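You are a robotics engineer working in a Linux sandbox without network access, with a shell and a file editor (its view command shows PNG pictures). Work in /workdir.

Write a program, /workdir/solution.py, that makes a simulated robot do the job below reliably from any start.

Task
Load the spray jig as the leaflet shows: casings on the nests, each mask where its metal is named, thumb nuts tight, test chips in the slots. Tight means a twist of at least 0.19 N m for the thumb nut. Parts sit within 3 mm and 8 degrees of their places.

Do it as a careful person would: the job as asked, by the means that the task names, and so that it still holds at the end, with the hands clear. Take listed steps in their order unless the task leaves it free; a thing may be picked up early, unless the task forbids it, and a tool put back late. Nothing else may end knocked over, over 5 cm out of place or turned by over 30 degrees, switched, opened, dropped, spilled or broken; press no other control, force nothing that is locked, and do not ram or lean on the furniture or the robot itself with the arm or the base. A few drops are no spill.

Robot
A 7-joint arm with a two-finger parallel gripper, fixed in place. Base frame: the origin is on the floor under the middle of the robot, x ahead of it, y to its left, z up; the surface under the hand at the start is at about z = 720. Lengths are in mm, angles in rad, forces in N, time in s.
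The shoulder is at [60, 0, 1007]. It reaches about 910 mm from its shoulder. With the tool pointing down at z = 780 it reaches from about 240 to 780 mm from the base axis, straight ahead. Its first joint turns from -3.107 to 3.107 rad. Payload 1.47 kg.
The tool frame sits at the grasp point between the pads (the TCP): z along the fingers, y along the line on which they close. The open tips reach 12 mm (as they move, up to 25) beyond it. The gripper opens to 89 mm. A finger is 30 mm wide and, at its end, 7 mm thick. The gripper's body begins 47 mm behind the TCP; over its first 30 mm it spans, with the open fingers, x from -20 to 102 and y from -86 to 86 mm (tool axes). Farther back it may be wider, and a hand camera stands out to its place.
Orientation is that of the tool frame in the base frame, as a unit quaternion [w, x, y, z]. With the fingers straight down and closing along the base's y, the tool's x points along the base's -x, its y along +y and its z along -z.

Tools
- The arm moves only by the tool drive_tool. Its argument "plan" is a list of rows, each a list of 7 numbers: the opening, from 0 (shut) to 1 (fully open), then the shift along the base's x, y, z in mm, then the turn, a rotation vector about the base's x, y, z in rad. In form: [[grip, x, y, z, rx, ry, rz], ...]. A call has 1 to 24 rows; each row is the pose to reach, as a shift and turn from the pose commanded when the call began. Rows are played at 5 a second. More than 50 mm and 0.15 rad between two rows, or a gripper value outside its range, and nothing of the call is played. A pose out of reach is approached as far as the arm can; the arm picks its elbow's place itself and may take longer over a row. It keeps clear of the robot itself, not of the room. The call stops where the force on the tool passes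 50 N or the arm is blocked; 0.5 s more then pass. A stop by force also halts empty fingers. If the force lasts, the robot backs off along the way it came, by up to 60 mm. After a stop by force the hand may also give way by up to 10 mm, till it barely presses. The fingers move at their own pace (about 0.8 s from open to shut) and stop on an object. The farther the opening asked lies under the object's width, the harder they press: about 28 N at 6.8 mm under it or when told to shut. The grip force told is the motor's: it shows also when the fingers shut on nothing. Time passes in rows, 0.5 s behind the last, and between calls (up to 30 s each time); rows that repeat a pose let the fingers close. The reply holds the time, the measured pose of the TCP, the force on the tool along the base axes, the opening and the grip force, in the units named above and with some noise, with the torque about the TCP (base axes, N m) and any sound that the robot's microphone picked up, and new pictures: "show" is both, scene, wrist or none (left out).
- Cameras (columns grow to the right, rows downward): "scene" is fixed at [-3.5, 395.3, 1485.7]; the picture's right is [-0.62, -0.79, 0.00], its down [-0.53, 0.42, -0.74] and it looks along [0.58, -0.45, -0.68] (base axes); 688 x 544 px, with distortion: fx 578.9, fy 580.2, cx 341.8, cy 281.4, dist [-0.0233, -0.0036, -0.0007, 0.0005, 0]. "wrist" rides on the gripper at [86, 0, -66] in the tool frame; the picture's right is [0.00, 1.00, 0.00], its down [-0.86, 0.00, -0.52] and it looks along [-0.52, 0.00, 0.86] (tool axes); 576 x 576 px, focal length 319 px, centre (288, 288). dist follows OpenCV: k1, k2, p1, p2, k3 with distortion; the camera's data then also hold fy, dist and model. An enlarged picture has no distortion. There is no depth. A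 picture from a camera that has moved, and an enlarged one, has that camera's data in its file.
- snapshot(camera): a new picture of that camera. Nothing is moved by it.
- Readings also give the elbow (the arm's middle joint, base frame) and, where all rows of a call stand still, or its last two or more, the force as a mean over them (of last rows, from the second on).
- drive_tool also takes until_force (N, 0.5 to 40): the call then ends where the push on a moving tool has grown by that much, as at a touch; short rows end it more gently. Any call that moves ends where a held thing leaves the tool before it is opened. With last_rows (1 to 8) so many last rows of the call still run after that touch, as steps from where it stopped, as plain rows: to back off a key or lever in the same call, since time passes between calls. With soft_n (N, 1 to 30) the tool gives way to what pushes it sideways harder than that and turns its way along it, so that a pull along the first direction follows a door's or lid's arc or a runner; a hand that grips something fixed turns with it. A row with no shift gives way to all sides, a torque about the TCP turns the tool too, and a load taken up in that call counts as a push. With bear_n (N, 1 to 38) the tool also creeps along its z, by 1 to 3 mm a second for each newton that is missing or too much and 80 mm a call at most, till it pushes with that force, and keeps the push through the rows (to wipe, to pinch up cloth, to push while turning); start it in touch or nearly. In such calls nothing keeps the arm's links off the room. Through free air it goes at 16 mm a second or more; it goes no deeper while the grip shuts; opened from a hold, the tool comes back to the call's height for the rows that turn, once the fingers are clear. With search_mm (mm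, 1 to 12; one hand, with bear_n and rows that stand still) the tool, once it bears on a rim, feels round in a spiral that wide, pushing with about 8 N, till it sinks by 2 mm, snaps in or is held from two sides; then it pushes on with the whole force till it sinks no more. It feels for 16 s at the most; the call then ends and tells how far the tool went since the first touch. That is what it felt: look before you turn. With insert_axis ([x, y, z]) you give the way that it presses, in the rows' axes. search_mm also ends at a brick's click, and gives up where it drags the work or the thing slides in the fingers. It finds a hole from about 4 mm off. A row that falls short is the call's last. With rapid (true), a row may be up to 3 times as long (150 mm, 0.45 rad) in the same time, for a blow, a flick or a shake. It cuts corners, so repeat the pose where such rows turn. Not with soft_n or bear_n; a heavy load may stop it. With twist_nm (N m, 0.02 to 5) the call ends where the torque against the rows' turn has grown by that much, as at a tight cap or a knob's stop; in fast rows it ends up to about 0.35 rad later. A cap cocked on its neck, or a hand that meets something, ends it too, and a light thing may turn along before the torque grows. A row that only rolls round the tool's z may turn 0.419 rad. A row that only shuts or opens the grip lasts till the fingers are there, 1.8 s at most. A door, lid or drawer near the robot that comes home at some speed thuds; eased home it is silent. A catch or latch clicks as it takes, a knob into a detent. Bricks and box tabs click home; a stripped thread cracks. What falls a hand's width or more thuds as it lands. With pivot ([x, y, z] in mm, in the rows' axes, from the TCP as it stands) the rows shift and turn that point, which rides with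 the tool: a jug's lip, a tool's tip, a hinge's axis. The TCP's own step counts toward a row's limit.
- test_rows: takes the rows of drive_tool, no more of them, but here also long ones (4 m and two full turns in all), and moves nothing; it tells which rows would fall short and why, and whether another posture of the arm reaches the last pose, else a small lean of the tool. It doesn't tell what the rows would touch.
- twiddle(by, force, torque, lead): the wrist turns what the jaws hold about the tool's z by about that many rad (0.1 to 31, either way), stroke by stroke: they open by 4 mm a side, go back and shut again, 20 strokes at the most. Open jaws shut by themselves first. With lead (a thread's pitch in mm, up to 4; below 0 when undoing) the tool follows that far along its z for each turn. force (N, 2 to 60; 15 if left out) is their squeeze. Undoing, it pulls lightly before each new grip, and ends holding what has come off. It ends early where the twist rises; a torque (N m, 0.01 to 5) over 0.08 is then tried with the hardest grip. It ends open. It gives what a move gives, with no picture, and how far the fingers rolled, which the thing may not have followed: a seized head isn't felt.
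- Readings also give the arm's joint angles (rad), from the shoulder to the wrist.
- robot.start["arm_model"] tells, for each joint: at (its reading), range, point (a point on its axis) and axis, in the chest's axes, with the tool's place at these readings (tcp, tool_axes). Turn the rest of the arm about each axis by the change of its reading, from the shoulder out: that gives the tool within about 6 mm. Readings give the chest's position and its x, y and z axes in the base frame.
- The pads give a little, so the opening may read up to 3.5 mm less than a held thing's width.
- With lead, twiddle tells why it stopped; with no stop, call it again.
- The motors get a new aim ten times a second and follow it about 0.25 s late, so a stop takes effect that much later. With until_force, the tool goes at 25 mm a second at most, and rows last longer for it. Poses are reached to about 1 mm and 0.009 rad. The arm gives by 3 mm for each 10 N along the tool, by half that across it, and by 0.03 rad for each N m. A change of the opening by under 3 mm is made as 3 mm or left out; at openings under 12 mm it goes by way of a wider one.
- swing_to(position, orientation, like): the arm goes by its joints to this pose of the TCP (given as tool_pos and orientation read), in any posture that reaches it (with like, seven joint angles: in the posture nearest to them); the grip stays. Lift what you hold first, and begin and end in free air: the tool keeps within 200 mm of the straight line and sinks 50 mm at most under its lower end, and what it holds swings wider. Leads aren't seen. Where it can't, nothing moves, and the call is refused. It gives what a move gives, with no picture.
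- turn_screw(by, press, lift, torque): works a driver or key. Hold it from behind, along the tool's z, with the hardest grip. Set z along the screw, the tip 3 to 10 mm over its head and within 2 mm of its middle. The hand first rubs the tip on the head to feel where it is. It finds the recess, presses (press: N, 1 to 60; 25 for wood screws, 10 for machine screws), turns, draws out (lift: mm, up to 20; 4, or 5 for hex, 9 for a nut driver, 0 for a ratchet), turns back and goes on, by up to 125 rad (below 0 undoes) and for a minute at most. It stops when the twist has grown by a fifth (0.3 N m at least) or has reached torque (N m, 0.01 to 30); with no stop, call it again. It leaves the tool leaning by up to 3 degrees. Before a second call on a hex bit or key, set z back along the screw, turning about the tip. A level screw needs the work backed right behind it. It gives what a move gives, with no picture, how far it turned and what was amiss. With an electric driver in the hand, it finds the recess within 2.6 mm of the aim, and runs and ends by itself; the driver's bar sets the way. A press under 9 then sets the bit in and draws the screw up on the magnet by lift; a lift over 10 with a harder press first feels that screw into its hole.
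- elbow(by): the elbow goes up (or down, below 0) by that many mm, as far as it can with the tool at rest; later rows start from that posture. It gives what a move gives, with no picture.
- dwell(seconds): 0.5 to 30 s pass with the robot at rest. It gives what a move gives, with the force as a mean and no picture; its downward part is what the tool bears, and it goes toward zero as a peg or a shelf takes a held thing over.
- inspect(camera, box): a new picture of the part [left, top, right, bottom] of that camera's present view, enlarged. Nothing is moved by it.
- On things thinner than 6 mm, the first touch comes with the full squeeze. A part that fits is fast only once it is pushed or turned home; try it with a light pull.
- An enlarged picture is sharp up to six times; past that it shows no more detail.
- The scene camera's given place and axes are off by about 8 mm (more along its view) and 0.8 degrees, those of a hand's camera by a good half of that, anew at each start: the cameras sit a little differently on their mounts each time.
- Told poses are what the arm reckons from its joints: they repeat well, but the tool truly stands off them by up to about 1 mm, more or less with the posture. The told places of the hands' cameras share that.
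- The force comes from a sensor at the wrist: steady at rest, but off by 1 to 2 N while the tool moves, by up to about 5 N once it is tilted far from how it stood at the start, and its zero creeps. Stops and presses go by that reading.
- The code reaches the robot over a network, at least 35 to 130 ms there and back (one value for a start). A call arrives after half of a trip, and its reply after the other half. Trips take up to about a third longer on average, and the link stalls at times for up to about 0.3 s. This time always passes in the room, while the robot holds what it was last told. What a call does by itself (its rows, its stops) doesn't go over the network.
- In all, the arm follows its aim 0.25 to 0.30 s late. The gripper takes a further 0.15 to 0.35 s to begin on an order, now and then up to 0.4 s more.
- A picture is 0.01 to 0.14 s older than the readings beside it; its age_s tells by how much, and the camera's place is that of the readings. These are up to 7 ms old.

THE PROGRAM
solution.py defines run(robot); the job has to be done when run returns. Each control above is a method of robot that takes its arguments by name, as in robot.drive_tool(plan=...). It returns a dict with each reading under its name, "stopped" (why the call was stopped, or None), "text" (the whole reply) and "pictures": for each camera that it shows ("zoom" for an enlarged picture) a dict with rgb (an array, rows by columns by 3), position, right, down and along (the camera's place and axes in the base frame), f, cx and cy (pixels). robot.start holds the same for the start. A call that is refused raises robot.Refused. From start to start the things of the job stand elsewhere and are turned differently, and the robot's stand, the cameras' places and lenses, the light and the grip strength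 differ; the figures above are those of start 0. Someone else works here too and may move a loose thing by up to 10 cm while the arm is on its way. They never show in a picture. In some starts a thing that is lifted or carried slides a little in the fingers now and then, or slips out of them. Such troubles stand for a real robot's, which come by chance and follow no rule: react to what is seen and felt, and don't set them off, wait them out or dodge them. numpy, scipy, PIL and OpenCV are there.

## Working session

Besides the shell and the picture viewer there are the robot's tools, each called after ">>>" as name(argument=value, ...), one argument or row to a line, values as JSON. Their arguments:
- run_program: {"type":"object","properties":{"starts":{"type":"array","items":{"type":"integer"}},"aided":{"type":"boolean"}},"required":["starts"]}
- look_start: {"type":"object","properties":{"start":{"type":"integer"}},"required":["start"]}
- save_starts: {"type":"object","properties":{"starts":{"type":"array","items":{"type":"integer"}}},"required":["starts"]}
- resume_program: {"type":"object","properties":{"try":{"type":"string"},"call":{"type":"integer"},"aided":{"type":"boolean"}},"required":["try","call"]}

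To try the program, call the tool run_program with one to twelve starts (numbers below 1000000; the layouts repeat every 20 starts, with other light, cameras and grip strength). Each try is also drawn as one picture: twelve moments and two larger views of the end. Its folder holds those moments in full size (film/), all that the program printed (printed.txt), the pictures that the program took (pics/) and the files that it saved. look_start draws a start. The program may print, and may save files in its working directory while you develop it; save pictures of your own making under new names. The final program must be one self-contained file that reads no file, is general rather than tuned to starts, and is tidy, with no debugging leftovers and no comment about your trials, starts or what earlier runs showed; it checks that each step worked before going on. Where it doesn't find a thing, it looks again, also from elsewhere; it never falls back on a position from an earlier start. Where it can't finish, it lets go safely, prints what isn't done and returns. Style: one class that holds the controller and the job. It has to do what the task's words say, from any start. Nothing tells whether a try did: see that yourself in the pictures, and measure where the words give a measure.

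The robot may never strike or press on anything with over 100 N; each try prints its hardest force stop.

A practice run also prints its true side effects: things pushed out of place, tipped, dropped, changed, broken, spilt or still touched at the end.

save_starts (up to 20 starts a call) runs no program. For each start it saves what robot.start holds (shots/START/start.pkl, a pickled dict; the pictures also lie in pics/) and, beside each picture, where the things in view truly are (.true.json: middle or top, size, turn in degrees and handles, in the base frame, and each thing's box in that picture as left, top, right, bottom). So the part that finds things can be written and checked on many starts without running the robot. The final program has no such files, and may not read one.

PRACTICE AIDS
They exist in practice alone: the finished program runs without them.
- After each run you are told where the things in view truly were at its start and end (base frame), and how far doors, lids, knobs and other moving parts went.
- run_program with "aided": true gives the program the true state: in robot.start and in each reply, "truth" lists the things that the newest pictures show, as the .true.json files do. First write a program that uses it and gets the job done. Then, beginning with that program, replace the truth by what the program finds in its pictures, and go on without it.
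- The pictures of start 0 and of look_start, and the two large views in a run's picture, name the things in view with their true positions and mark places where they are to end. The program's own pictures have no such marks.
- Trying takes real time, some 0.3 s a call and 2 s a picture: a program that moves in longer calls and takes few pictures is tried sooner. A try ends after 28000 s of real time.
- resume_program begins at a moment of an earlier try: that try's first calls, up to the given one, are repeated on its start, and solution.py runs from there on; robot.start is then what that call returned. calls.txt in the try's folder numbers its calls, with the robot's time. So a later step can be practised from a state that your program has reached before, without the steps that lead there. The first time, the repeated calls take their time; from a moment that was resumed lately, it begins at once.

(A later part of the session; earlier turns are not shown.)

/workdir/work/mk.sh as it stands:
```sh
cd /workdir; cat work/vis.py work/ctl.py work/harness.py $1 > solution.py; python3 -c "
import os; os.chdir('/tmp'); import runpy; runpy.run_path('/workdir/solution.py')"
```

>>> run_program(
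  starts=[112,113,114,115],
)

```text
start 112: the program ran to its end; ended at 757 s after 479 calls; force stops 0; side effects: none; picture: runs/029_start112/film.png
truly, at the start (base frame, mm): white casing middle [725.0, 290.0, 735.0], turned -82.0 degrees; white casing middle [725.0, 220.0, 735.0], turned -100.0 degrees; white casing middle [655.0, 290.0, 735.0], turned -87.0 degrees; white casing middle [655.0, 220.0, 735.0], turned 82.0 degrees; white casing middle [585.0, 290.0, 735.0], turned 95.0 degrees; white casing middle [585.0, 220.0, 735.0], turned 86.0 degrees; brass spray mask middle [665.0, -402.0, 739.0], turned -88.0 degrees; steel spray mask middle [665.0, -487.0, 739.0], turned -92.0 degrees; copper spray mask middle [665.0, -317.0, 739.0], turned -89.0 degrees; test chip middle [510.0, 280.0, 751.0], turned -90.0 degrees; test chip middle [510.0, 230.0, 751.0], turned -90.0 degrees; thumb nut middle [540.0, -315.0, 736.0], turned -90.0 degrees; thumb nut middle [540.0, -377.0, 736.0], turned -90.0 degrees; thumb nut middle [540.0, -439.0, 736.0], turned -90.0 degrees; spray jig middle [625.0, -105.0, 747.0], turned -90.0 degrees; spray jig board middle [625.0, -95.0, 733.0], turned -90.0 degrees
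truly, at the end (base frame, mm): white casing middle [658.0, -190.0, 750.0], turned -92.0 degrees; white casing middle [658.0, -20.0, 750.0], turned -89.0 degrees; white casing middle [657.0, -105.0, 750.0], turned -90.0 degrees; white casing middle [602.0, -105.0, 750.0], turned 90.0 degrees; white casing middle [603.0, -20.0, 750.0], turned 89.0 degrees; white casing middle [602.0, -190.0, 750.0], turned 90.0 degrees; brass spray mask middle [631.0, -20.0, 749.0], turned -90.0 degrees; steel spray mask middle [631.0, -105.0, 749.0], turned -90.0 degrees; copper spray mask middle [631.0, -189.0, 749.0], turned -90.0 degrees; test chip middle [510.0, 280.0, 751.0], turned -90.0 degrees; test chip middle [510.0, 230.0, 751.0], turned -90.0 degrees; thumb nut middle [540.0, -315.0, 736.0], turned -90.0 degrees; thumb nut middle [540.0, -377.0, 736.0], turned -90.0 degrees; thumb nut middle [540.0, -439.0, 736.0], turned -90.0 degrees; spray jig middle [625.0, -105.0, 747.0], turned -90.0 degrees; spray jig board middle [625.0, -95.0, 733.0], turned -90.0 degrees
The jig is loaded.

start 113: the program ran to its end; ended at 652 s after 423 calls; force stops 0; side effects: none; picture: runs/029_start113/film.png
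truly, at the start (base frame, mm): white casing middle [725.0, 290.0, 735.0], turned -82.0 degrees; white casing middle [725.0, 220.0, 735.0], turned -100.0 degrees; white casing middle [655.0, 290.0, 735.0], turned -87.0 degrees; white casing middle [655.0, 220.0, 735.0], turned 82.0 degrees; white casing middle [585.0, 290.0, 735.0], turned 95.0 degrees; white casing middle [585.0, 220.0, 735.0], turned 86.0 degrees; brass spray mask middle [665.0, -402.0, 739.0], turned -88.0 degrees; steel spray mask middle [665.0, -487.0, 739.0], turned -92.0 degrees; copper spray mask middle [665.0, -317.0, 739.0], turned -89.0 degrees; test chip middle [510.0, 280.0, 751.0], turned -90.0 degrees; test chip middle [510.0, 230.0, 751.0], turned -90.0 degrees; thumb nut middle [540.0, -315.0, 736.0], turned -90.0 degrees; thumb nut middle [540.0, -377.0, 736.0], turned -90.0 degrees; thumb nut middle [540.0, -439.0, 736.0], turned -90.0 degrees; spray jig board middle [625.0, -95.0, 733.0], turned -90.0 degrees; spray jig middle [625.0, -105.0, 747.0], turned -90.0 degrees
truly, at the end (base frame, mm): white casing middle [658.0, -190.0, 750.0], turned -90.0 degrees; white casing middle [658.0, -105.0, 750.0], turned -89.0 degrees; white casing middle [658.0, -20.0, 750.0], turned -89.0 degrees; white casing middle [602.0, -105.0, 750.0], turned 89.0 degrees; white casing middle [603.0, -20.0, 750.0], turned 90.0 degrees; white casing middle [602.0, -190.0, 750.0], turned 90.0 degrees; brass spray mask middle [631.0, -20.0, 749.0], turned -90.0 degrees; steel spray mask middle [631.0, -105.0, 749.0], turned -90.0 degrees; copper spray mask middle [631.0, -190.0, 749.0], turned -90.0 degrees; test chip middle [510.0, 280.0, 751.0], turned -90.0 degrees; thumb nut middle [540.0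, -315.0, 736.0], turned -90.0 degrees; thumb nut middle [540.0, -377.0, 736.0], turned -90.0 degrees; thumb nut middle [540.0, -439.0, 736.0], turned -90.0 degrees; spray jig middle [625.0, -105.0, 747.0], turned -90.0 degrees; spray jig board middle [625.0, -95.0, 733.0], turned -90.0 degrees; leaflet middle [927.0, -156.0, 853.0], turned -88.0 degrees
The jig is loaded.

start 114: the program ran to its end; ended at 677 s after 418 calls; force stops 0; side effects: none; picture: runs/029_start114/film.png
truly, at the start (base frame, mm): white casing middle [725.0, 290.0, 735.0], turned -82.0 degrees; white casing middle [725.0, 220.0, 735.0], turned -100.0 degrees; white casing middle [655.0, 290.0, 735.0], turned -87.0 degrees; white casing middle [655.0, 220.0, 735.0], turned 82.0 degrees; white casing middle [585.0, 290.0, 735.0], turned 95.0 degrees; white casing middle [585.0, 220.0, 735.0], turned 86.0 degrees; brass spray mask middle [665.0, -402.0, 739.0], turned -88.0 degrees; steel spray mask middle [665.0, -487.0, 739.0], turned -92.0 degrees; copper spray mask middle [665.0, -317.0, 739.0], turned -89.0 degrees; test chip middle [510.0, 280.0, 751.0], turned -90.0 degrees; test chip middle [510.0, 230.0, 751.0], turned -90.0 degrees; thumb nut middle [540.0, -315.0, 736.0], turned -90.0 degrees; thumb nut middle [540.0, -377.0, 736.0], turned -90.0 degrees; thumb nut middle [540.0, -439.0, 736.0], turned -90.0 degrees; spray jig middle [625.0, -105.0, 747.0], turned -90.0 degrees; spray jig board middle [625.0, -95.0, 733.0], turned -90.0 degrees
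truly, at the end (base frame, mm): white casing middle [658.0, -105.0, 750.0], turned -90.0 degrees; white casing middle [658.0, -20.0, 750.0], turned -90.0 degrees; white casing middle [658.0, -190.0, 750.0], turned -89.0 degrees; white casing middle [602.0, -105.0, 750.0], turned 90.0 degrees; white casing middle [602.0, -20.0, 750.0], turned 90.0 degrees; white casing middle [602.0, -190.0, 750.0], turned 90.0 degrees; brass spray mask middle [630.0, -20.0, 749.0], turned -90.0 degrees; steel spray mask middle [630.0, -105.0, 749.0], turned -90.0 degrees; copper spray mask middle [631.0, -190.0, 749.0], turned -90.0 degrees; test chip middle [510.0, 280.0, 751.0], turned -90.0 degrees; test chip middle [510.0, 230.0, 751.0], turned -90.0 degrees; thumb nut middle [540.0, -315.0, 736.0], turned -90.0 degrees; thumb nut middle [540.0, -377.0, 736.0], turned -90.0 degrees; thumb nut middle [540.0, -439.0, 736.0], turned -90.0 degrees; spray jig middle [625.0, -105.0, 747.0], turned -90.0 degrees; spray jig board middle [625.0, -95.0, 733.0], turned -90.0 degrees
The jig is loaded.

start 115: the program ran to its end; ended at 804 s after 466 calls; force stops 0; side effects: none; picture: runs/029_start115/film.png
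truly, at the start (base frame, mm): white casing middle [725.0, 290.0, 735.0], turned -82.0 degrees; white casing middle [725.0, 220.0, 735.0], turned -100.0 degrees; white casing middle [655.0, 290.0, 735.0], turned -87.0 degrees; white casing middle [655.0, 220.0, 735.0], turned 82.0 degrees; white casing middle [585.0, 290.0, 735.0], turned 95.0 degrees; white casing middle [585.0, 220.0, 735.0], turned 86.0 degrees; brass spray mask middle [665.0, -402.0, 739.0], turned -88.0 degrees; steel spray mask middle [665.0, -487.0, 739.0], turned -92.0 degrees; copper spray mask middle [665.0, -317.0, 739.0], turned -89.0 degrees; test chip middle [510.0, 280.0, 751.0], turned -90.0 degrees; test chip middle [510.0, 230.0, 751.0], turned -90.0 degrees; thumb nut middle [540.0, -315.0, 736.0], turned -90.0 degrees; thumb nut middle [540.0, -377.0, 736.0], turned -90.0 degrees; thumb nut middle [540.0, -439.0, 736.0], turned -90.0 degrees; spray jig middle [625.0, -105.0, 747.0], turned -90.0 degrees; spray jig board middle [625.0, -95.0, 733.0], turned -90.0 degrees
truly, at the end (base frame, mm): white casing middle [658.0, -105.0, 750.0], turned -91.0 degrees; white casing middle [658.0, -20.0, 750.0], turned -90.0 degrees; white casing middle [658.0, -190.0, 750.0], turned -89.0 degrees; white casing middle [602.0, -105.0, 750.0], turned 91.0 degrees; white casing middle [602.0, -190.0, 750.0], turned 91.0 degrees; white casing middle [602.0, -20.0, 750.0], turned 90.0 degrees; brass spray mask middle [630.0, -20.0, 749.0], turned -90.0 degrees; steel spray mask middle [631.0, -105.0, 749.0], turned -90.0 degrees; copper spray mask middle [630.0, -189.0, 749.0], turned -90.0 degrees; test chip middle [510.0, 280.0, 751.0], turned -90.0 degrees; test chip middle [510.0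, 230.0, 751.0], turned -90.0 degrees; thumb nut middle [540.0, -315.0, 736.0], turned -90.0 degrees; thumb nut middle [540.0, -377.0, 736.0], turned -90.0 degrees; thumb nut middle [540.0, -439.0, 736.0], turned -90.0 degrees; spray jig middle [625.0, -105.0, 747.0], turned -90.0 degrees; spray jig board middle [625.0, -95.0, 733.0], turned -90.0 degrees
The jig is loaded.
```

```bash
cd /workdir; for r in runs/029*; do echo == $r; grep -E "##|SHORT|REFUSED|STOP|sound" $r/log.txt | sed 's/## Trying again: //' | cut -c1-70 | tr '\n' ';'; echo; done; (cat work/h_drop.py; echo "WHAT='casing'; DROPS=4; QUIET=1; SEED=3; LIMIT=18") > work/_x.py && sh work/mk.sh work/_x.py
```

```text
== runs/029_start112
the casing is not as it was;STOP [604.6, -22.5, 791.1] [0.2, 0.2, 0.9] stopped in row 5: the held ;the casing slipped out of the fingers;247/156 drive SHORT [-0.2   0.2  -6.5  -0.55 -0.15 -0.12] [-0.34, 0.69;the casing slipped out of the fingers;forced drop;STOP [503.0, -25.2, 802.5] [0.3, -0.3, -0.4] stopped in row 7: the hel;the copper mask slipped out of the fingers;the copper mask was set down to be gripped anew;forced drop;the brass mask was set down to be gripped anew;forced drop;the steel mask was set down to be gripped anew;## The jig is loaded.;
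== runs/029_start113
the casing is not as it was;forced drop;the copper mask was set down to be gripped anew;forced drop;the brass mask was set down to be gripped anew;forced drop;the steel mask was set down to be gripped anew;## The jig is loaded.;
== runs/029_start114
forced drop;the copper mask was set down to be gripped anew;forced drop;the brass mask was set down to be gripped anew;forced drop;the steel mask was set down to be gripped anew;## The jig is loaded.;
== runs/029_start115
the casing is not as it was;STOP [652.7, -16.8, 790.9] [0.8, -1.1, 0.4] stopped in row 3: the held;the casing slipped out of the fingers;STOP [521.7, -169.7, 775.5] [-0.3, -0.6, 0.2] stopped in row 18: the h;the casing slipped out of the fingers;forced drop;the copper mask was set down to be gripped anew;forced drop;the brass mask was set down to be gripped anew;forced drop;the steel mask was set down to be gripped anew;## The jig is loaded.;
```

>>> run_program(
  starts=[116,117,118,119,120],
)

```text
start 116: the program ran to its end; ended at 771 s after 378 calls; force stops 0; side effects: none; picture: runs/030_start116/film.png
truly, at the start (base frame, mm): white casing middle [725.0, 290.0, 735.0], turned -82.0 degrees; white casing middle [725.0, 220.0, 735.0], turned -100.0 degrees; white casing middle [655.0, 290.0, 735.0], turned -87.0 degrees; white casing middle [655.0, 220.0, 735.0], turned 82.0 degrees; white casing middle [585.0, 290.0, 735.0], turned 95.0 degrees; white casing middle [585.0, 220.0, 735.0], turned 86.0 degrees; brass spray mask middle [665.0, -402.0, 739.0], turned -88.0 degrees; steel spray mask middle [665.0, -487.0, 739.0], turned -92.0 degrees; copper spray mask middle [665.0, -317.0, 739.0], turned -89.0 degrees; test chip middle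 [510.0, 280.0, 751.0], turned -90.0 degrees; test chip middle [510.0, 230.0, 751.0], turned -90.0 degrees; thumb nut middle [540.0, -315.0, 736.0], turned -90.0 degrees; thumb nut middle [540.0, -377.0, 736.0], turned -90.0 degrees; thumb nut middle [540.0, -439.0, 736.0], turned -90.0 degrees; spray jig middle [625.0, -105.0, 747.0], turned -90.0 degrees; spray jig board middle [625.0, -95.0, 733.0], turned -90.0 degrees
truly, at the end (base frame, mm): white casing middle [725.0, 290.0, 735.0], turned -82.0 degrees; white casing middle [725.0, 220.0, 735.0], turned -100.0 degrees; white casing middle [655.0, 290.0, 735.0], turned -87.0 degrees; white casing middle [658.0, -105.0, 750.0], turned -90.0 degrees; white casing middle [585.0, 290.0, 735.0], turned 95.0 degrees; white casing middle [760.0, -212.0, 735.0], turned 105.0 degrees; brass spray mask middle [665.0, -402.0, 739.0], turned -88.0 degrees; steel spray mask middle [665.0, -487.0, 739.0], turned -92.0 degrees; copper spray mask middle [665.0, -317.0, 739.0], turned -89.0 degrees; test chip middle [510.0, 280.0, 751.0], turned -90.0 degrees; test chip middle [510.0, 230.0, 751.0], turned -90.0 degrees; thumb nut middle [540.0, -315.0, 736.0], turned -90.0 degrees; thumb nut middle [540.0, -377.0, 736.0], turned -90.0 degrees; thumb nut middle [540.0, -439.0, 736.0], turned -90.0 degrees; spray jig middle [625.0, -105.0, 747.0], turned -90.0 degrees; spray jig board middle [625.0, -95.0, 733.0], turned -90.0 degrees
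Giving up: the casing had to be pushed clear to be gripped
Not done: casing, casing, casing, casing, casing

start 117: the program ran to its end; ended at 835 s after 414 calls; force stops 0; side effects: none; picture: runs/030_start117/film.png
truly, at the start (base frame, mm): white casing middle [725.0, 290.0, 735.0], turned -82.0 degrees; white casing middle [725.0, 220.0, 735.0], turned -100.0 degrees; white casing middle [655.0, 290.0, 735.0], turned -87.0 degrees; white casing middle [655.0, 220.0, 735.0], turned 82.0 degrees; white casing middle [585.0, 290.0, 735.0], turned 95.0 degrees; white casing middle [585.0, 220.0, 735.0], turned 86.0 degrees; brass spray mask middle [665.0, -402.0, 739.0], turned -88.0 degrees; steel spray mask middle [665.0, -487.0, 739.0], turned -92.0 degrees; copper spray mask middle [665.0, -317.0, 739.0], turned -89.0 degrees; test chip middle [510.0, 280.0, 751.0], turned -90.0 degrees; test chip middle [510.0, 230.0, 751.0], turned -90.0 degrees; thumb nut middle [540.0, -315.0, 736.0], turned -90.0 degrees; thumb nut middle [540.0, -377.0, 736.0], turned -90.0 degrees; thumb nut middle [540.0, -439.0, 736.0], turned -90.0 degrees
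truly, at the end (base frame, mm): white casing middle [742.0, 291.0, 735.0], turned -83.0 degrees; white casing middle [741.0, 221.0, 735.0], turned -101.0 degrees; white casing middle [672.0, 292.0, 735.0], turned -88.0 degrees; white casing middle [769.0, -101.0, 735.0], turned 105.0 degrees; white casing middle [601.0, 294.0, 735.0], turned 94.0 degrees; white casing middle [496.0, 27.0, 735.0], turned 7.0 degrees; brass spray mask middle [667.0, -400.0, 739.0], turned -89.0 degrees; steel spray mask middle [666.0, -485.0, 739.0], turned -93.0 degrees; copper spray mask middle [669.0, -315.0, 739.0], turned -90.0 degrees; test chip middle [528.0, 285.0, 751.0], turned -91.0 degrees; test chip middle [527.0, 235.0, 751.0], turned -91.0 degrees; thumb nut middle [544.0, -310.0, 736.0], turned -91.0 degrees; thumb nut middle [543.0, -372.0, 736.0], turned -91.0 degrees; thumb nut middle [542.0, -434.0, 736.0], turned -91.0 degrees; spray jig middle [634.0, -102.0, 747.0], turned -91.0 degrees; spray jig board middle [634.0, -92.0, 733.0], turned -91.0 degrees
Giving up: the casing had to be pushed clear to be gripped
Not done: casing, casing, casing, casing, casing, casing

start 118: the program ran to its end; ended at 498 s after 275 calls; force stops 0; side effects: none; picture: runs/030_start118/film.png
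truly, at the start (base frame, mm): white casing middle [725.0, 290.0, 735.0], turned -82.0 degrees; white casing middle [725.0, 220.0, 735.0], turned -100.0 degrees; white casing middle [655.0, 290.0, 735.0], turned -87.0 degrees; white casing middle [655.0, 220.0, 735.0], turned 82.0 degrees; white casing middle [585.0, 290.0, 735.0], turned 95.0 degrees; white casing middle [585.0, 220.0, 735.0], turned 86.0 degrees; brass spray mask middle [665.0, -402.0, 739.0], turned -88.0 degrees; steel spray mask middle [665.0, -487.0, 739.0], turned -92.0 degrees; copper spray mask middle [665.0, -317.0, 739.0], turned -89.0 degrees; test chip middle [510.0, 280.0, 751.0], turned -90.0 degrees; test chip middle [510.0, 230.0, 751.0], turned -90.0 degrees; thumb nut middle [540.0, -315.0, 736.0], turned -90.0 degrees; thumb nut middle [540.0, -377.0, 736.0], turned -90.0 degrees; thumb nut middle [540.0, -439.0, 736.0], turned -90.0 degrees
truly, at the end (base frame, mm): white casing middle [603.0, -20.0, 750.0], turned 89.0 degrees; white casing middle [658.0, -190.0, 750.0], turned -90.0 degrees; white casing middle [658.0, -105.0, 750.0], turned -90.0 degrees; white casing middle [658.0, -20.0, 750.0], turned -90.0 degrees; white casing middle [602.0, -105.0, 750.0], turned 90.0 degrees; white casing middle [602.0, -190.0, 750.0], turned 90.0 degrees; brass spray mask middle [665.0, -402.0, 739.0], turned -88.0 degrees; steel spray mask middle [665.0, -487.0, 739.0], turned -92.0 degrees; copper spray mask middle [665.0, -317.0, 739.0], turned -89.0 degrees; test chip middle [510.0, 230.0, 751.0], turned -90.0 degrees; thumb nut middle [540.0, -315.0, 736.0], turned -90.0 degrees; thumb nut middle [540.0, -377.0, 736.0], turned -90.0 degrees; thumb nut middle [540.0, -439.0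, 736.0], turned -90.0 degrees; spray jig middle [625.0, -105.0, 747.0], turned -90.0 degrees; spray jig board middle [625.0, -95.0, 733.0], turned -90.0 degrees; leaflet middle [936.0, -114.0, 853.0], turned -92.0 degrees
The jig is loaded.

start 119: the program ran to its end; ended at 604 s after 263 calls; force stops 0; side effects: none; picture: runs/030_start119/film.png
truly, at the start (base frame, mm): white casing middle [725.0, 290.0, 735.0], turned -82.0 degrees; white casing middle [725.0, 220.0, 735.0], turned -100.0 degrees; white casing middle [655.0, 290.0, 735.0], turned -87.0 degrees; white casing middle [655.0, 220.0, 735.0], turned 82.0 degrees; white casing middle [585.0, 290.0, 735.0], turned 95.0 degrees; white casing middle [585.0, 220.0, 735.0], turned 86.0 degrees; brass spray mask middle [665.0, -402.0, 739.0], turned -88.0 degrees; steel spray mask middle [665.0, -487.0, 739.0], turned -92.0 degrees; copper spray mask middle [665.0, -317.0, 739.0], turned -89.0 degrees; test chip middle [510.0, 280.0, 751.0], turned -90.0 degrees; test chip middle [510.0, 230.0, 751.0], turned -90.0 degrees; thumb nut middle [540.0, -315.0, 736.0], turned -90.0 degrees; thumb nut middle [540.0, -377.0, 736.0], turned -90.0 degrees; thumb nut middle [540.0, -439.0, 736.0], turned -90.0 degrees
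truly, at the end (base frame, mm): white casing middle [725.0, 290.0, 735.0], turned -82.0 degrees; white casing middle [725.0, 220.0, 735.0], turned -100.0 degrees; white casing middle [655.0, 290.0, 735.0], turned -87.0 degrees; white casing middle [748.0, -265.0, 735.0], turned 128.0 degrees; white casing middle [585.0, 290.0, 735.0], turned 95.0 degrees; white casing middle [585.0, 220.0, 735.0], turned 86.0 degrees; brass spray mask middle [665.0, -402.0, 739.0], turned -88.0 degrees; steel spray mask middle [665.0, -487.0, 739.0], turned -92.0 degrees; copper spray mask middle [665.0, -317.0, 739.0], turned -89.0 degrees; test chip middle [510.0, 280.0, 751.0], turned -90.0 degrees; test chip middle [510.0, 230.0, 751.0], turned -90.0 degrees; thumb nut middle [540.0, -315.0, 736.0], turned -90.0 degrees; thumb nut middle [540.0, -377.0, 736.0], turned -90.0 degrees; thumb nut middle [540.0, -439.0, 736.0], turned -90.0 degrees; spray jig middle [625.0, -105.0, 747.0], turned -90.0 degrees; spray jig board middle [625.0, -95.0, 733.0], turned -90.0 degrees
Giving up: the casing had to be pushed clear to be gripped
Not done: casing, casing, casing, casing, casing, casing

start 120: the program ran to its end; ended at 620 s after 308 calls; force stops 0; side effects: none; picture: runs/030_start120/film.png
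truly, at the start (base frame, mm): white casing middle [725.0, 290.0, 735.0], turned -82.0 degrees; white casing middle [725.0, 220.0, 735.0], turned -100.0 degrees; white casing middle [655.0, 290.0, 735.0], turned -87.0 degrees; white casing middle [655.0, 220.0, 735.0], turned 82.0 degrees; white casing middle [585.0, 290.0, 735.0], turned 95.0 degrees; white casing middle [585.0, 220.0, 735.0], turned 86.0 degrees; brass spray mask middle [665.0, -402.0, 739.0], turned -88.0 degrees; steel spray mask middle [665.0, -487.0, 739.0], turned -92.0 degrees; copper spray mask middle [665.0, -317.0, 739.0], turned -89.0 degrees; test chip middle [510.0, 280.0, 751.0], turned -90.0 degrees; test chip middle [510.0, 230.0, 751.0], turned -90.0 degrees; thumb nut middle [540.0, -315.0, 736.0], turned -90.0 degrees; thumb nut middle [540.0, -377.0, 736.0], turned -90.0 degrees; thumb nut middle [540.0, -439.0, 736.0], turned -90.0 degrees; spray jig board middle [625.0, -95.0, 733.0], turned -90.0 degrees; spray jig middle [625.0, -105.0, 747.0], turned -90.0 degrees
truly, at the end (base frame, mm): white casing middle [725.0, 290.0, 735.0], turned -82.0 degrees; white casing middle [725.0, 220.0, 735.0], turned -100.0 degrees; white casing middle [655.0, 290.0, 735.0], turned -87.0 degrees; white casing middle [602.0, -105.0, 750.0], turned 90.0 degrees; white casing middle [585.0, 290.0, 735.0], turned 95.0 degrees; white casing middle [775.0, 8.0, 735.0], turned 101.0 degrees; brass spray mask middle [665.0, -402.0, 739.0], turned -88.0 degrees; steel spray mask middle [665.0, -487.0, 739.0], turned -92.0 degrees; copper spray mask middle [665.0, -317.0, 739.0], turned -89.0 degrees; test chip middle [510.0, 280.0, 751.0], turned -90.0 degrees; test chip middle [510.0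, 230.0, 751.0], turned -90.0 degrees; thumb nut middle [540.0, -315.0, 736.0], turned -90.0 degrees; thumb nut middle [540.0, -377.0, 736.0], turned -90.0 degrees; thumb nut middle [540.0, -439.0, 736.0], turned -90.0 degrees; spray jig middle [625.0, -105.0, 747.0], turned -90.0 degrees; spray jig board middle [625.0, -95.0, 733.0], turned -90.0 degrees
Giving up: the casing had to be pushed clear to be gripped
Not done: casing, casing, casing, casing, casing
```

```bash
cd /workdir; for r in runs/030_start{116,117,119,120}; do echo == $r; grep -E "FORCED|search_near|push_clear|plan |SHORT|REFUSED|STOP|sound|meet|met |not as|close|stuck" $r/log.txt | sed 's/## Trying again: //; s/search_near casing//; s/array//; s/  */ /g' | cut -c1-170 | head -17; done
```

```text
== runs/030_start116
96/37 True (([584.1, 220.6, 735.3, -0. , 0. , 176.1]), False)
96/37 plan casing [653.9 220.7 735.3 0. 0. 172.4] -> [ 601.9 -19.1 749.8 0. 0. -180. ] c -0.4 30.1 [-5.5 1.8 -2. ] in [-3.9 -4.3 19.6] head/lean [(0.39, -0.0), (0.52, -0.
FORCED casing [ 634.9 -178. 785.6 -1.9 2.8 141.7]
137/58 True (([ 656.1, -147. , 745.4, 180. , -0. , -159.4]), False)
158/63 push_clear [ 581.7 -147.6 745.4 180. -0. -159.4] [ 583.9 -147. 763.7 -179.8 0. 0. ]
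174/72 True (([ 548. , -146.6, 740.4, 179.9, 21.8, 179.7]), False)
193/79 push_clear [ 528.6 -146.6 739.9 179.9 21.8 179.7] [ 559. -146.4 763.4 -179.8 -0.1 -0.1]
208/88 True (([ 523.1, -146.1, 735.3, 180. , -0. , 179.9]), False)
228/94 push_clear [ 511.6 -158.2 735.2 180. -0. 179.9] [ 529.9 -139.4 759.5 179.9 -0.1 -44.8]
242/103 True (([ 510.8, -163.9, 735.3, -180. , -0. , -179.1]), False)
262/109 push_clear [ 495.2 -170.2 735.9 -180. -0. -179.1] [ 519.4 -160.3 759.1 180. -0.2 -67.3]
276/118 True (([ 491.6, -172.9, 735.3, 180. , -0. , -173.4]), False)
285/120 plan casing [ 491.6 -172.9 735.3 180. -0. -173.4] -> [ 495.2 -177.9 745.5 0. -88.2 -150. ] c 6.8 32 [-8.5 0. -2. ] in [-0.3 -0. 23.7] head/lean [(-3.03, -0.32), (
STOP [513.7, -226.7, 768.0] [-0.9, -0.2, -0.1] stopped in row 2: the arm was blocked; the commanded pose is now the measured one
317/136 drive SHORT [ 0.3 -0.7 5.61 -0.51 -0.3 0. ] [-0.665, 1.206, -0.37, 1.754, -1.325, -1.576, 0.255] [-0.6, 0.1, -0.4] clock: 316.6 | tool_pos: [514.0, -227.4, 768.2]
STOP [515.4, -228.9, 767.6] [-0.4, 0.0, 0.0] stopped in row 2: the arm was blocked (hand on something outside); the commanded pose is now the measured one
342/151 True (([ 550.8, -215.5, 741.1, -179.8, -25.8, 19.3]), False)
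== runs/030_start117
46/27 plan casing [653.3 220.1 734. 0. 0. 172. ] -> [601.1 -19.6 748.5 0. 0. 179.8] c -0.4 30.1 [-5.5 1.8 -2. ] in [-3.9 -4.3 19.6] head/lean [(0.38, -0.0), (0.52, -0.0)]
FORCED casing [ 656.5 -116.6 785.2 -2.9 4.7 131.7]
91/48 True (([ 667.7, -104.3, 755.1, 18.7, -19.4, 129.4]), False)
91/48 plan casing [ 667.7 -104.3 755.1 18.7 -19.4 129.4] -> [601.5 -19.6 748.2 0. 0. 179.7] c 0.7 30.1 [-5.5 1.8 -2. ] in [-3.3 -4.3 19.8] head/lean [(-0.28, -0.24), (0.5
127/69 plan casing [583.3 220.4 734. 0. 0. 175.6] -> [ 600.9 -104.6 748. 0. 0. 179.8] c -0.5 30.1 [-5.5 -1.8 -2. ] in [-3.9 4.3 19.6] head/lean [(-0.6, -0.0), (-0.53, -0.
FORCED casing [ 582.7 -117. 784.1 4.7 6.5 -135.6]
165/90 True (([ 549.1, -101.8, 734. , -180. , 0. , -66. ]), False)
187/97 push_clear [ 548.9 -85.9 734.1 -180. 0. -66. ] [ 548.9 -115.7 753.7 -179.9 0.1 -90.2]
201/106 True (([546.6, -86.2, 734. , 180. , 0. , -40.7]), False)
222/113 push_clear [552.5 -71.6 733.6 180. 0. -40.7] [ 542.5 -96.2 752. -179.9 -0.1 67.4]
240/122 True (([ 550. , -68.5, 734. , -180. , 0. , -59.5]), False)
259/128 push_clear [ 549.9 -61.2 733.9 -180. 0. -59.5] [549.6 -98.1 753.6 179.8 0. 90. ]
278/138 True (([549. , -63.7, 734. , 180. , 0. , -53.9]), False)
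298/144 push_clear [548.8 -47.6 734. 180. 0. -53.9] [ 549. -76.6 753.5 -179.8 -0.1 -90.2]
313/153 True (([ 545.3, -48.1, 734. , -180. , 0. , -30.2]), False)
334/160 push_clear [ 551.4 -63.1 734. -180. 0. -30.2] [ 538.1 -31.7 752.1 -179.9 -0.2 -68. ]
348/169 True (([ 548. , -67.1, 734. , -180. , 0. , -50.9]), False)
== runs/030_start119
87/33 True (([584.6, 220.5, 734.9, 0. , 0. , 175.6]), False)
87/33 plan casing [655. 220.6 734.9 0. 0. 171.7] -> [ 602.1 -189.8 749.4 0. 0. 179.8] c -0.4 30.1 [-5.5 -1.8 -2. ] in [-3.9 4.3 19.6] head/lean [(-0.67, -0.0), (-0.53, -0
FORCED casing [ 637.4 -256.2 784.9 1.5 1.5 -163.1]
132/54 True (([ 694.9, -238.3, 741.5, -175. , 35.8, 7.6]), False)
150/59 push_clear [ 718.7 -248. 741.3 -175. 35.8 7.6] [ 692.9 -237.3 766.4 -179.9 0.2 -22.7]
166/68 True (([ 701.8, -249.3, 739.1, -140. , 20.6, 42.4]), False)
185/75 push_clear [ 719.9 -242. 739.2 -140. 20.6 42.4] [ 691.9 -253.2 763.3 -179.9 -0. 22.3]
202/84 True (([ 719.3, -233.1, 734.9, -180. , -0. , 31.5]), False)
222/91 push_clear [ 725.6 -248.1 735.4 -180. -0. 31.5] [ 718. -228.6 758.3 -179.9 -0.1 22.3]
239/100 True (([ 730. , -257.3, 734.9, -180. , -0. , 37.1]), False)
259/107 push_clear [ 744.6 -263.5 735.3 -180. -0. 37.1] [ 714.3 -249.9 763.3 180. 0. -22.8]
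274/116 True (([ 748.1, -265.5, 734.9, 180. , 0. , 37. ]), False)
283/118 push_clear [ 748.1 -265.5 734.9 180. 0. 37. ] [ 550.6 -103.8 884.1 -179.9 -25.9 0.2]
298/126 True (([ 747.8, -265.3, 734.9, 180. , 0. , 37.3]), False)
307/128 push_clear [ 747.8 -265.3 734.9 180. 0. 37.3] [ 551.3 -104.5 884.5 180. -26.1 0.1]
322/136 True (([ 748.2, -265.6, 734.9, 180. , 0. , 37.1]), False)
330/138 push_clear [ 748.2 -265.6 734.9 180. 0. 37.1] [ 550.8 -104.8 883.7 -179.9 -25.7 -0. ]
== runs/030_start120
53/31 plan casing [654.1 219. 735.1 0. 0. 171.6] -> [ 601.2 -105.5 749.6 0. 0. 179.7] c -0.4 30.1 [-5.5 1.8 -2. ] in [-3.9 -4.3 19.6] head/lean [(0.38, -0.0), (0.52, -0.0
FORCED casing [ 590.6 -134.2 784.6 -2.5 4.7 167.7]
101/54 True (([ 597.6, -138.9, 748. , -12.4, 0.6, 168.6]), False)
101/54 plan casing [ 597.6 -138.9 748. -12.4 0.6 168.6] -> [ 601.8 -105. 749.5 0. 0. 179.7] c 2.0 30.1 [-5.5 1.8 -2. ] in [ 4.9 -4.3 24.1] head/lean [(0.34, -0.0), (0.52,
136/76 plan casing [584.3 219.4 735.1 0. 0. 174.9] -> [ 600.9 -190.4 749.4 0. 0. 179.7] c -0.4 30.1 [-5.5 1.8 -2. ] in [-3.9 -4.3 19.6] head/lean [(0.44, -0.0), (0.52, -0
FORCED casing [ 672.3 -15.1 786.6 -4. 7.5 -174.8]
171/97 True (([728.7, -7.7, 735.1, 180. , -0. , 4. ]), False)
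189/104 push_clear [732.6 0.5 735.3 180. -0. 4. ] [ 722.6 -27.6 759.2 -179.8 0. -23. ]
204/113 True (([733.6, 3.5, 735.1, 180. , -0. , 5.6]), False)
223/120 push_clear [740. 18.4 735.4 180. -0. 5.6] [726.9 -12.6 752.8 179.9 0.1 67. ]
240/129 True (([ 741.2, 21.8, 735.1, -180. , -0. , 7.2]), False)
260/136 push_clear [ 752.3 9.9 735.2 -180. -0. 7.2] [734.3 28.5 759.1 179.7 -0. 44.6]
277/146 True (([ 754.5, 5.9, 735.1, -180. , 0. , 9.1]), False)
297/153 push_clear [ 760.6 21.1 735.3 -180. 0. 9.1] [747.6 -10.4 761.6 179.9 -0.1 67.4]
316/164 True (([762. , 24. , 735.1, 180. , -0. , 7.2]), False)
338/172 push_clear [773.3 12.1 735.2 180. -0. 7.2] [ 755.9 30.8 759.5 179.8 -0.2 -135.5]
354/181 True (([ 775.1, 7. , 735.1, -180. , -0. , 11. ]), False)
```

```bash
cd /workdir && grep -E "plan |SHORT|REFUSED|STOP|sound|met |not as|close|stuck|lower_in|feel_to|swing|set_aside|search_near" runs/030_start117/log.txt | sed 's/## Trying again: //; s/search_near casing//; s/array//; s/  */ /g' | awk -F/ '$1>345 || /STOP/' | cut -c1-230 | head -34; echo; sed -n '/^285\/120 plan/,/^342/p' runs/030_start116/log.txt | sed 's/  */ /g' | cut -c1-220 | head -20
```

```text
348/169 True (([ 548. , -67.1, 734. , -180. , 0. , -50.9]), False)
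381/184 True (([523.8, -67.5, 734. , 180. , 0. , -60.6]), False)
388/186 plan casing [523.8 -67.5 734. 180. 0. -60.6] -> [504.6 -70.9 744.2 -0. -88.2 90. ] c 6.0 32 [-8.5 0. -2. ] in [-0.3 -0. 23.7] head/lean [(-1.06, -0.32), (-1.57, 1.28)]
411/199 feel_to [ 0.84 -0.5 4.83] [-0.2, -0.7, 1.2]
412/200 feel_to [ 0.94 -0.5 10.43] [-0.4, -1.3, 3.3]
412/200 lower_in False [ 0.94 -0.5 7.93] [-0.4, -1.3, 3.3]
431/211 True (([504.8, -92.5, 734. , 180. , 0. , -90.2]), False)
438/213 plan casing [504.8 -92.5 734. 180. 0. -90.2] -> [ 504.6 -94.8 744.2 0. -88.2 -120. ] c 6.2 32 [-8.5 0. -2. ] in [-0.3 0. 23.7] head/lean [(-1.57, -0.32), (1.05, 1.28)]
470/231 feel_to [ 0.3 -0.44 5.07] [-0.6, -0.2, 1.0]
472/232 feel_to [ 0.5 -0.24 10.07] [-0.3, 0.3, 0.7]
472/232 lower_in False [ 0.5 -0.24 7.57] [-0.3, 0.3, 0.7]
484/239 swing [-2.1, 1.585, 1.578, 2.304, -0.398, 0.887, -1.321] -> [-0.48, -0.045, 0.264, 2.168, 0.115, 0.73, -0.29]
495/245 True (([ 515.3, -76.4, 734. , -180. , -0. , 60.3]), False)
502/247 plan casing [ 515.3 -76.4 734. -180. -0. 60.3] -> [ 504.6 -70.9 744.2 0. -88.2 -120. ] c 6.1 32 [-8.5 0. -2. ] in [-0.3 0. 23.7] head/lean [(1.05, -0.32), (1.05, 1.28)]
524/260 feel_to [0.18 0.2 3.56] [-0.4, 0.1, 0.5]
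526/261 feel_to [0.28 0.4 9.36] [-0.3, 0.4, 0.6]
526/261 lower_in False [0.28 0.4 6.86] [-0.3, 0.4, 0.6]
538/268 swing [-2.03, 0.67, 1.436, 2.327, 0.756, 0.99, -2.149] -> [-0.518, -0.051, 0.304, 2.175, 0.112, 0.721, -0.284]
549/274 True (([ 515.6, -52.4, 734. , -180. , 0. , 59.4]), False)
556/276 plan casing [ 515.6 -52.4 734. -180. 0. 59.4] -> [504.6 -47. 744.2 -0. -88.2 120. ] c 6.1 32 [-8.5 0. -2. ] in [-0.3 0. 23.7] head/lean [(1.04, -0.32), (-1.05, 1.28)]
STOP [494.2, 63.6, 772.2] [-0.2, 0.5, 0.3] stopped in row 3: the arm was blocked (forearm on something outside); the commanded pose is now the measured one
STOP [493.0, 69.1, 780.2] [-0.2, 0.6, 0.0] stopped in row 5: the arm was blocked; the commanded pose is now the measured one
587/292 feel_to [-2.5 1.4 50.66] [-0.1, 0.4, -0.1]
590/294 set_aside [492.9 47.7 782.8 -28.2 -88.4 123.9]
599/299 swing [0.787, 0.888, -0.243, 1.456, 2.279, -1.618, -0.752] -> [-0.157, -0.049, -0.056, 2.176, 0.091, 0.719, -0.271]
610/305 True (([495.1, 27.2, 734. , 180. , 0. , -83.2]), False)
631/315 True (([611.6, -16.5, 749.9, 1.8, 0.6, 179.3]), False)
631/315 plan casing [611.6 -16.5 749.9 1.8 0.6 179.3] -> [606.9 -16.9 748.1 0. 0. 178.5] c 1.5 30.1 [-5.5 1.8 -2. ] in [-12.5 -4.3 23. ] head/lean [(0.51, 0.16), (0.5, 0.17)]
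672/336 True (([ 740.8, -40.9, 734. , -180. , -0. , 29.5]), False)
705/352 True (([745.2, -98.1, 734. , 180. , 0. , 15.8]), False)
721/357 feel_to [ 0.38 -0.32 5.63] [0.1, 0.1, 0.2]
744/370 True (([ 768.3, -100.3, 734. , -180. , -0. , 14.5]), False)
778/387 True (([ 768.3, -100.2, 734. , -180. , -0. , 14.6]), False)
812/404 True (([ 768.2, -100.2, 734. , -180. , 0. , 14.5]), False)

285/120 plan casing [ 491.6 -172.9 735.3 180. -0. -173.4] -> [ 495.2 -177.9 745.5 0. -88.2 -150. ] c 6.8 32 [-8.5 0. -2. ] in [-0.3 -0. 23.7] head/lean [(-3.03, -0.32), (0.52, 1.28)]
293/123 see_again [ 0.37 0.04 0. -0. 0. -0.1 ] [0.99 0.99]
300/128 pick op 31.6 19.4 err [-0.01 0. -0.47 -0.34 -0.15 0.05]
STOP [513.7, -226.7, 768.0] [-0.9, -0.2, -0.1] stopped in row 2: the arm was blocked; the commanded pose is now the measured one
## Trying again: stopped in row 2: the arm was blocked; the commanded pose is now the measured one
@ 135 recover
317/136 drive SHORT [ 0.3 -0.7 5.61 -0.51 -0.3 0. ] [-0.665, 1.206, -0.37, 1.754, -1.325, -1.576, 0.255] [-0.6, 0.1, -0.4] clock: 316.6 | tool_pos: [514.0, -227.4, 768.2] | orientation: [-0.145, 0.769, 0.216, 0.584] | co
STOP [515.4, -228.9, 767.6] [-0.4, 0.0, 0.0] stopped in row 2: the arm was blocked (hand on something outside); the commanded pose is now the measured one
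319/138 feel_to [ 1.5 -2.6 27.06] [-0.7, 0.0, 0.1]
322/140 set_aside [ 536.3 -220.6 760.9 53. -86.4 156.8]
332/145 swing [-0.866, 0.641, -0.152, 1.937, -1.616, -1.37, 0.539] -> [-0.323, -0.047, 0.119, 2.208, 0.103, 0.686, -0.269]
342/151 follow [ 0.3 -0.22 0.25 0. 0. -0.22] [0.93 0.93]
```

```bash
cd /workdir && ls work runs | tail -120 && wc -l work/vis.py work/ctl.py work/harness.py && cat work/mk.sh work/res.sh
```

```text
018_start10
018_start11
018_start6
019_start10
020_start10
021_start12
021_start13
021_start14
021_start15
021_start2
021_start3
021_start4
021_start5
021_start7
021_start9
022_start4
023_start4
024_start12
025_start100
025_start101
025_start102
025_start103
025_start104
025_start105
025_start106
025_start107
025_start108
025_start109
025_start110
025_start111
026_start107
027_start16
027_start17
027_start18
027_start19
027_start24
027_start27
027_start29
027_start32
027_start33
027_start34
028_start16
029_start112
029_start113
029_start114
029_start115
030_start116
030_start117
030_start118
030_start119
030_start120

work:
_state.py
_x.py
all.txt
ba.py
base.py
cal.pkl
col.py
crop.py
ctl.py
ctl_021.py
ctl_025.py
ed.py
exp1.py
exp10.py
exp11.py
exp2.py
exp3.py
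exp4.py
exp5.py
exp6.py
exp7.py
exp8.py
exp9.py
exph.py
fitjig.py
fitparts.py
geo.py
h_drop.py
h_lim.py
h_none.py
h_one.py
h_verify.py
harness.py
lib.py
m0.png
m1.png
m2.png
m3.png
m4.png
mk.sh
mont.py
off.py
rect.py
res.sh
show.py
t1.py
t10.py
t11.py
t12.py
t13.py
t14.py
t15.py
t2.py
t3.py
t4.py
t5.py
t6.py
t7.py
t8.out
t8.py
t9.py
top.png
v.png
v1.png
vis.py
vis_021.py
vis_025.py
  454 work/vis.py
 1071 work/ctl.py
   96 work/harness.py
 1621 total
cd /workdir; cat work/vis.py work/ctl.py work/harness.py $1 > solution.py; python3 -c "
import os; os.chdir('/tmp'); import runpy; runpy.run_path('/workdir/solution.py')"
# usage: res.sh RUN CALL [extra]
cd /workdir; python3 -c "
import base64; print('STATE_N = $2\nSTATE =', repr(base64.b64encode(open('runs/$1/state$2.pkl','rb').read())))" > work/_state.py; [ -n "$3" ] && cat $3 >> work/_state.py; sh work/mk.sh work/_state.py
```

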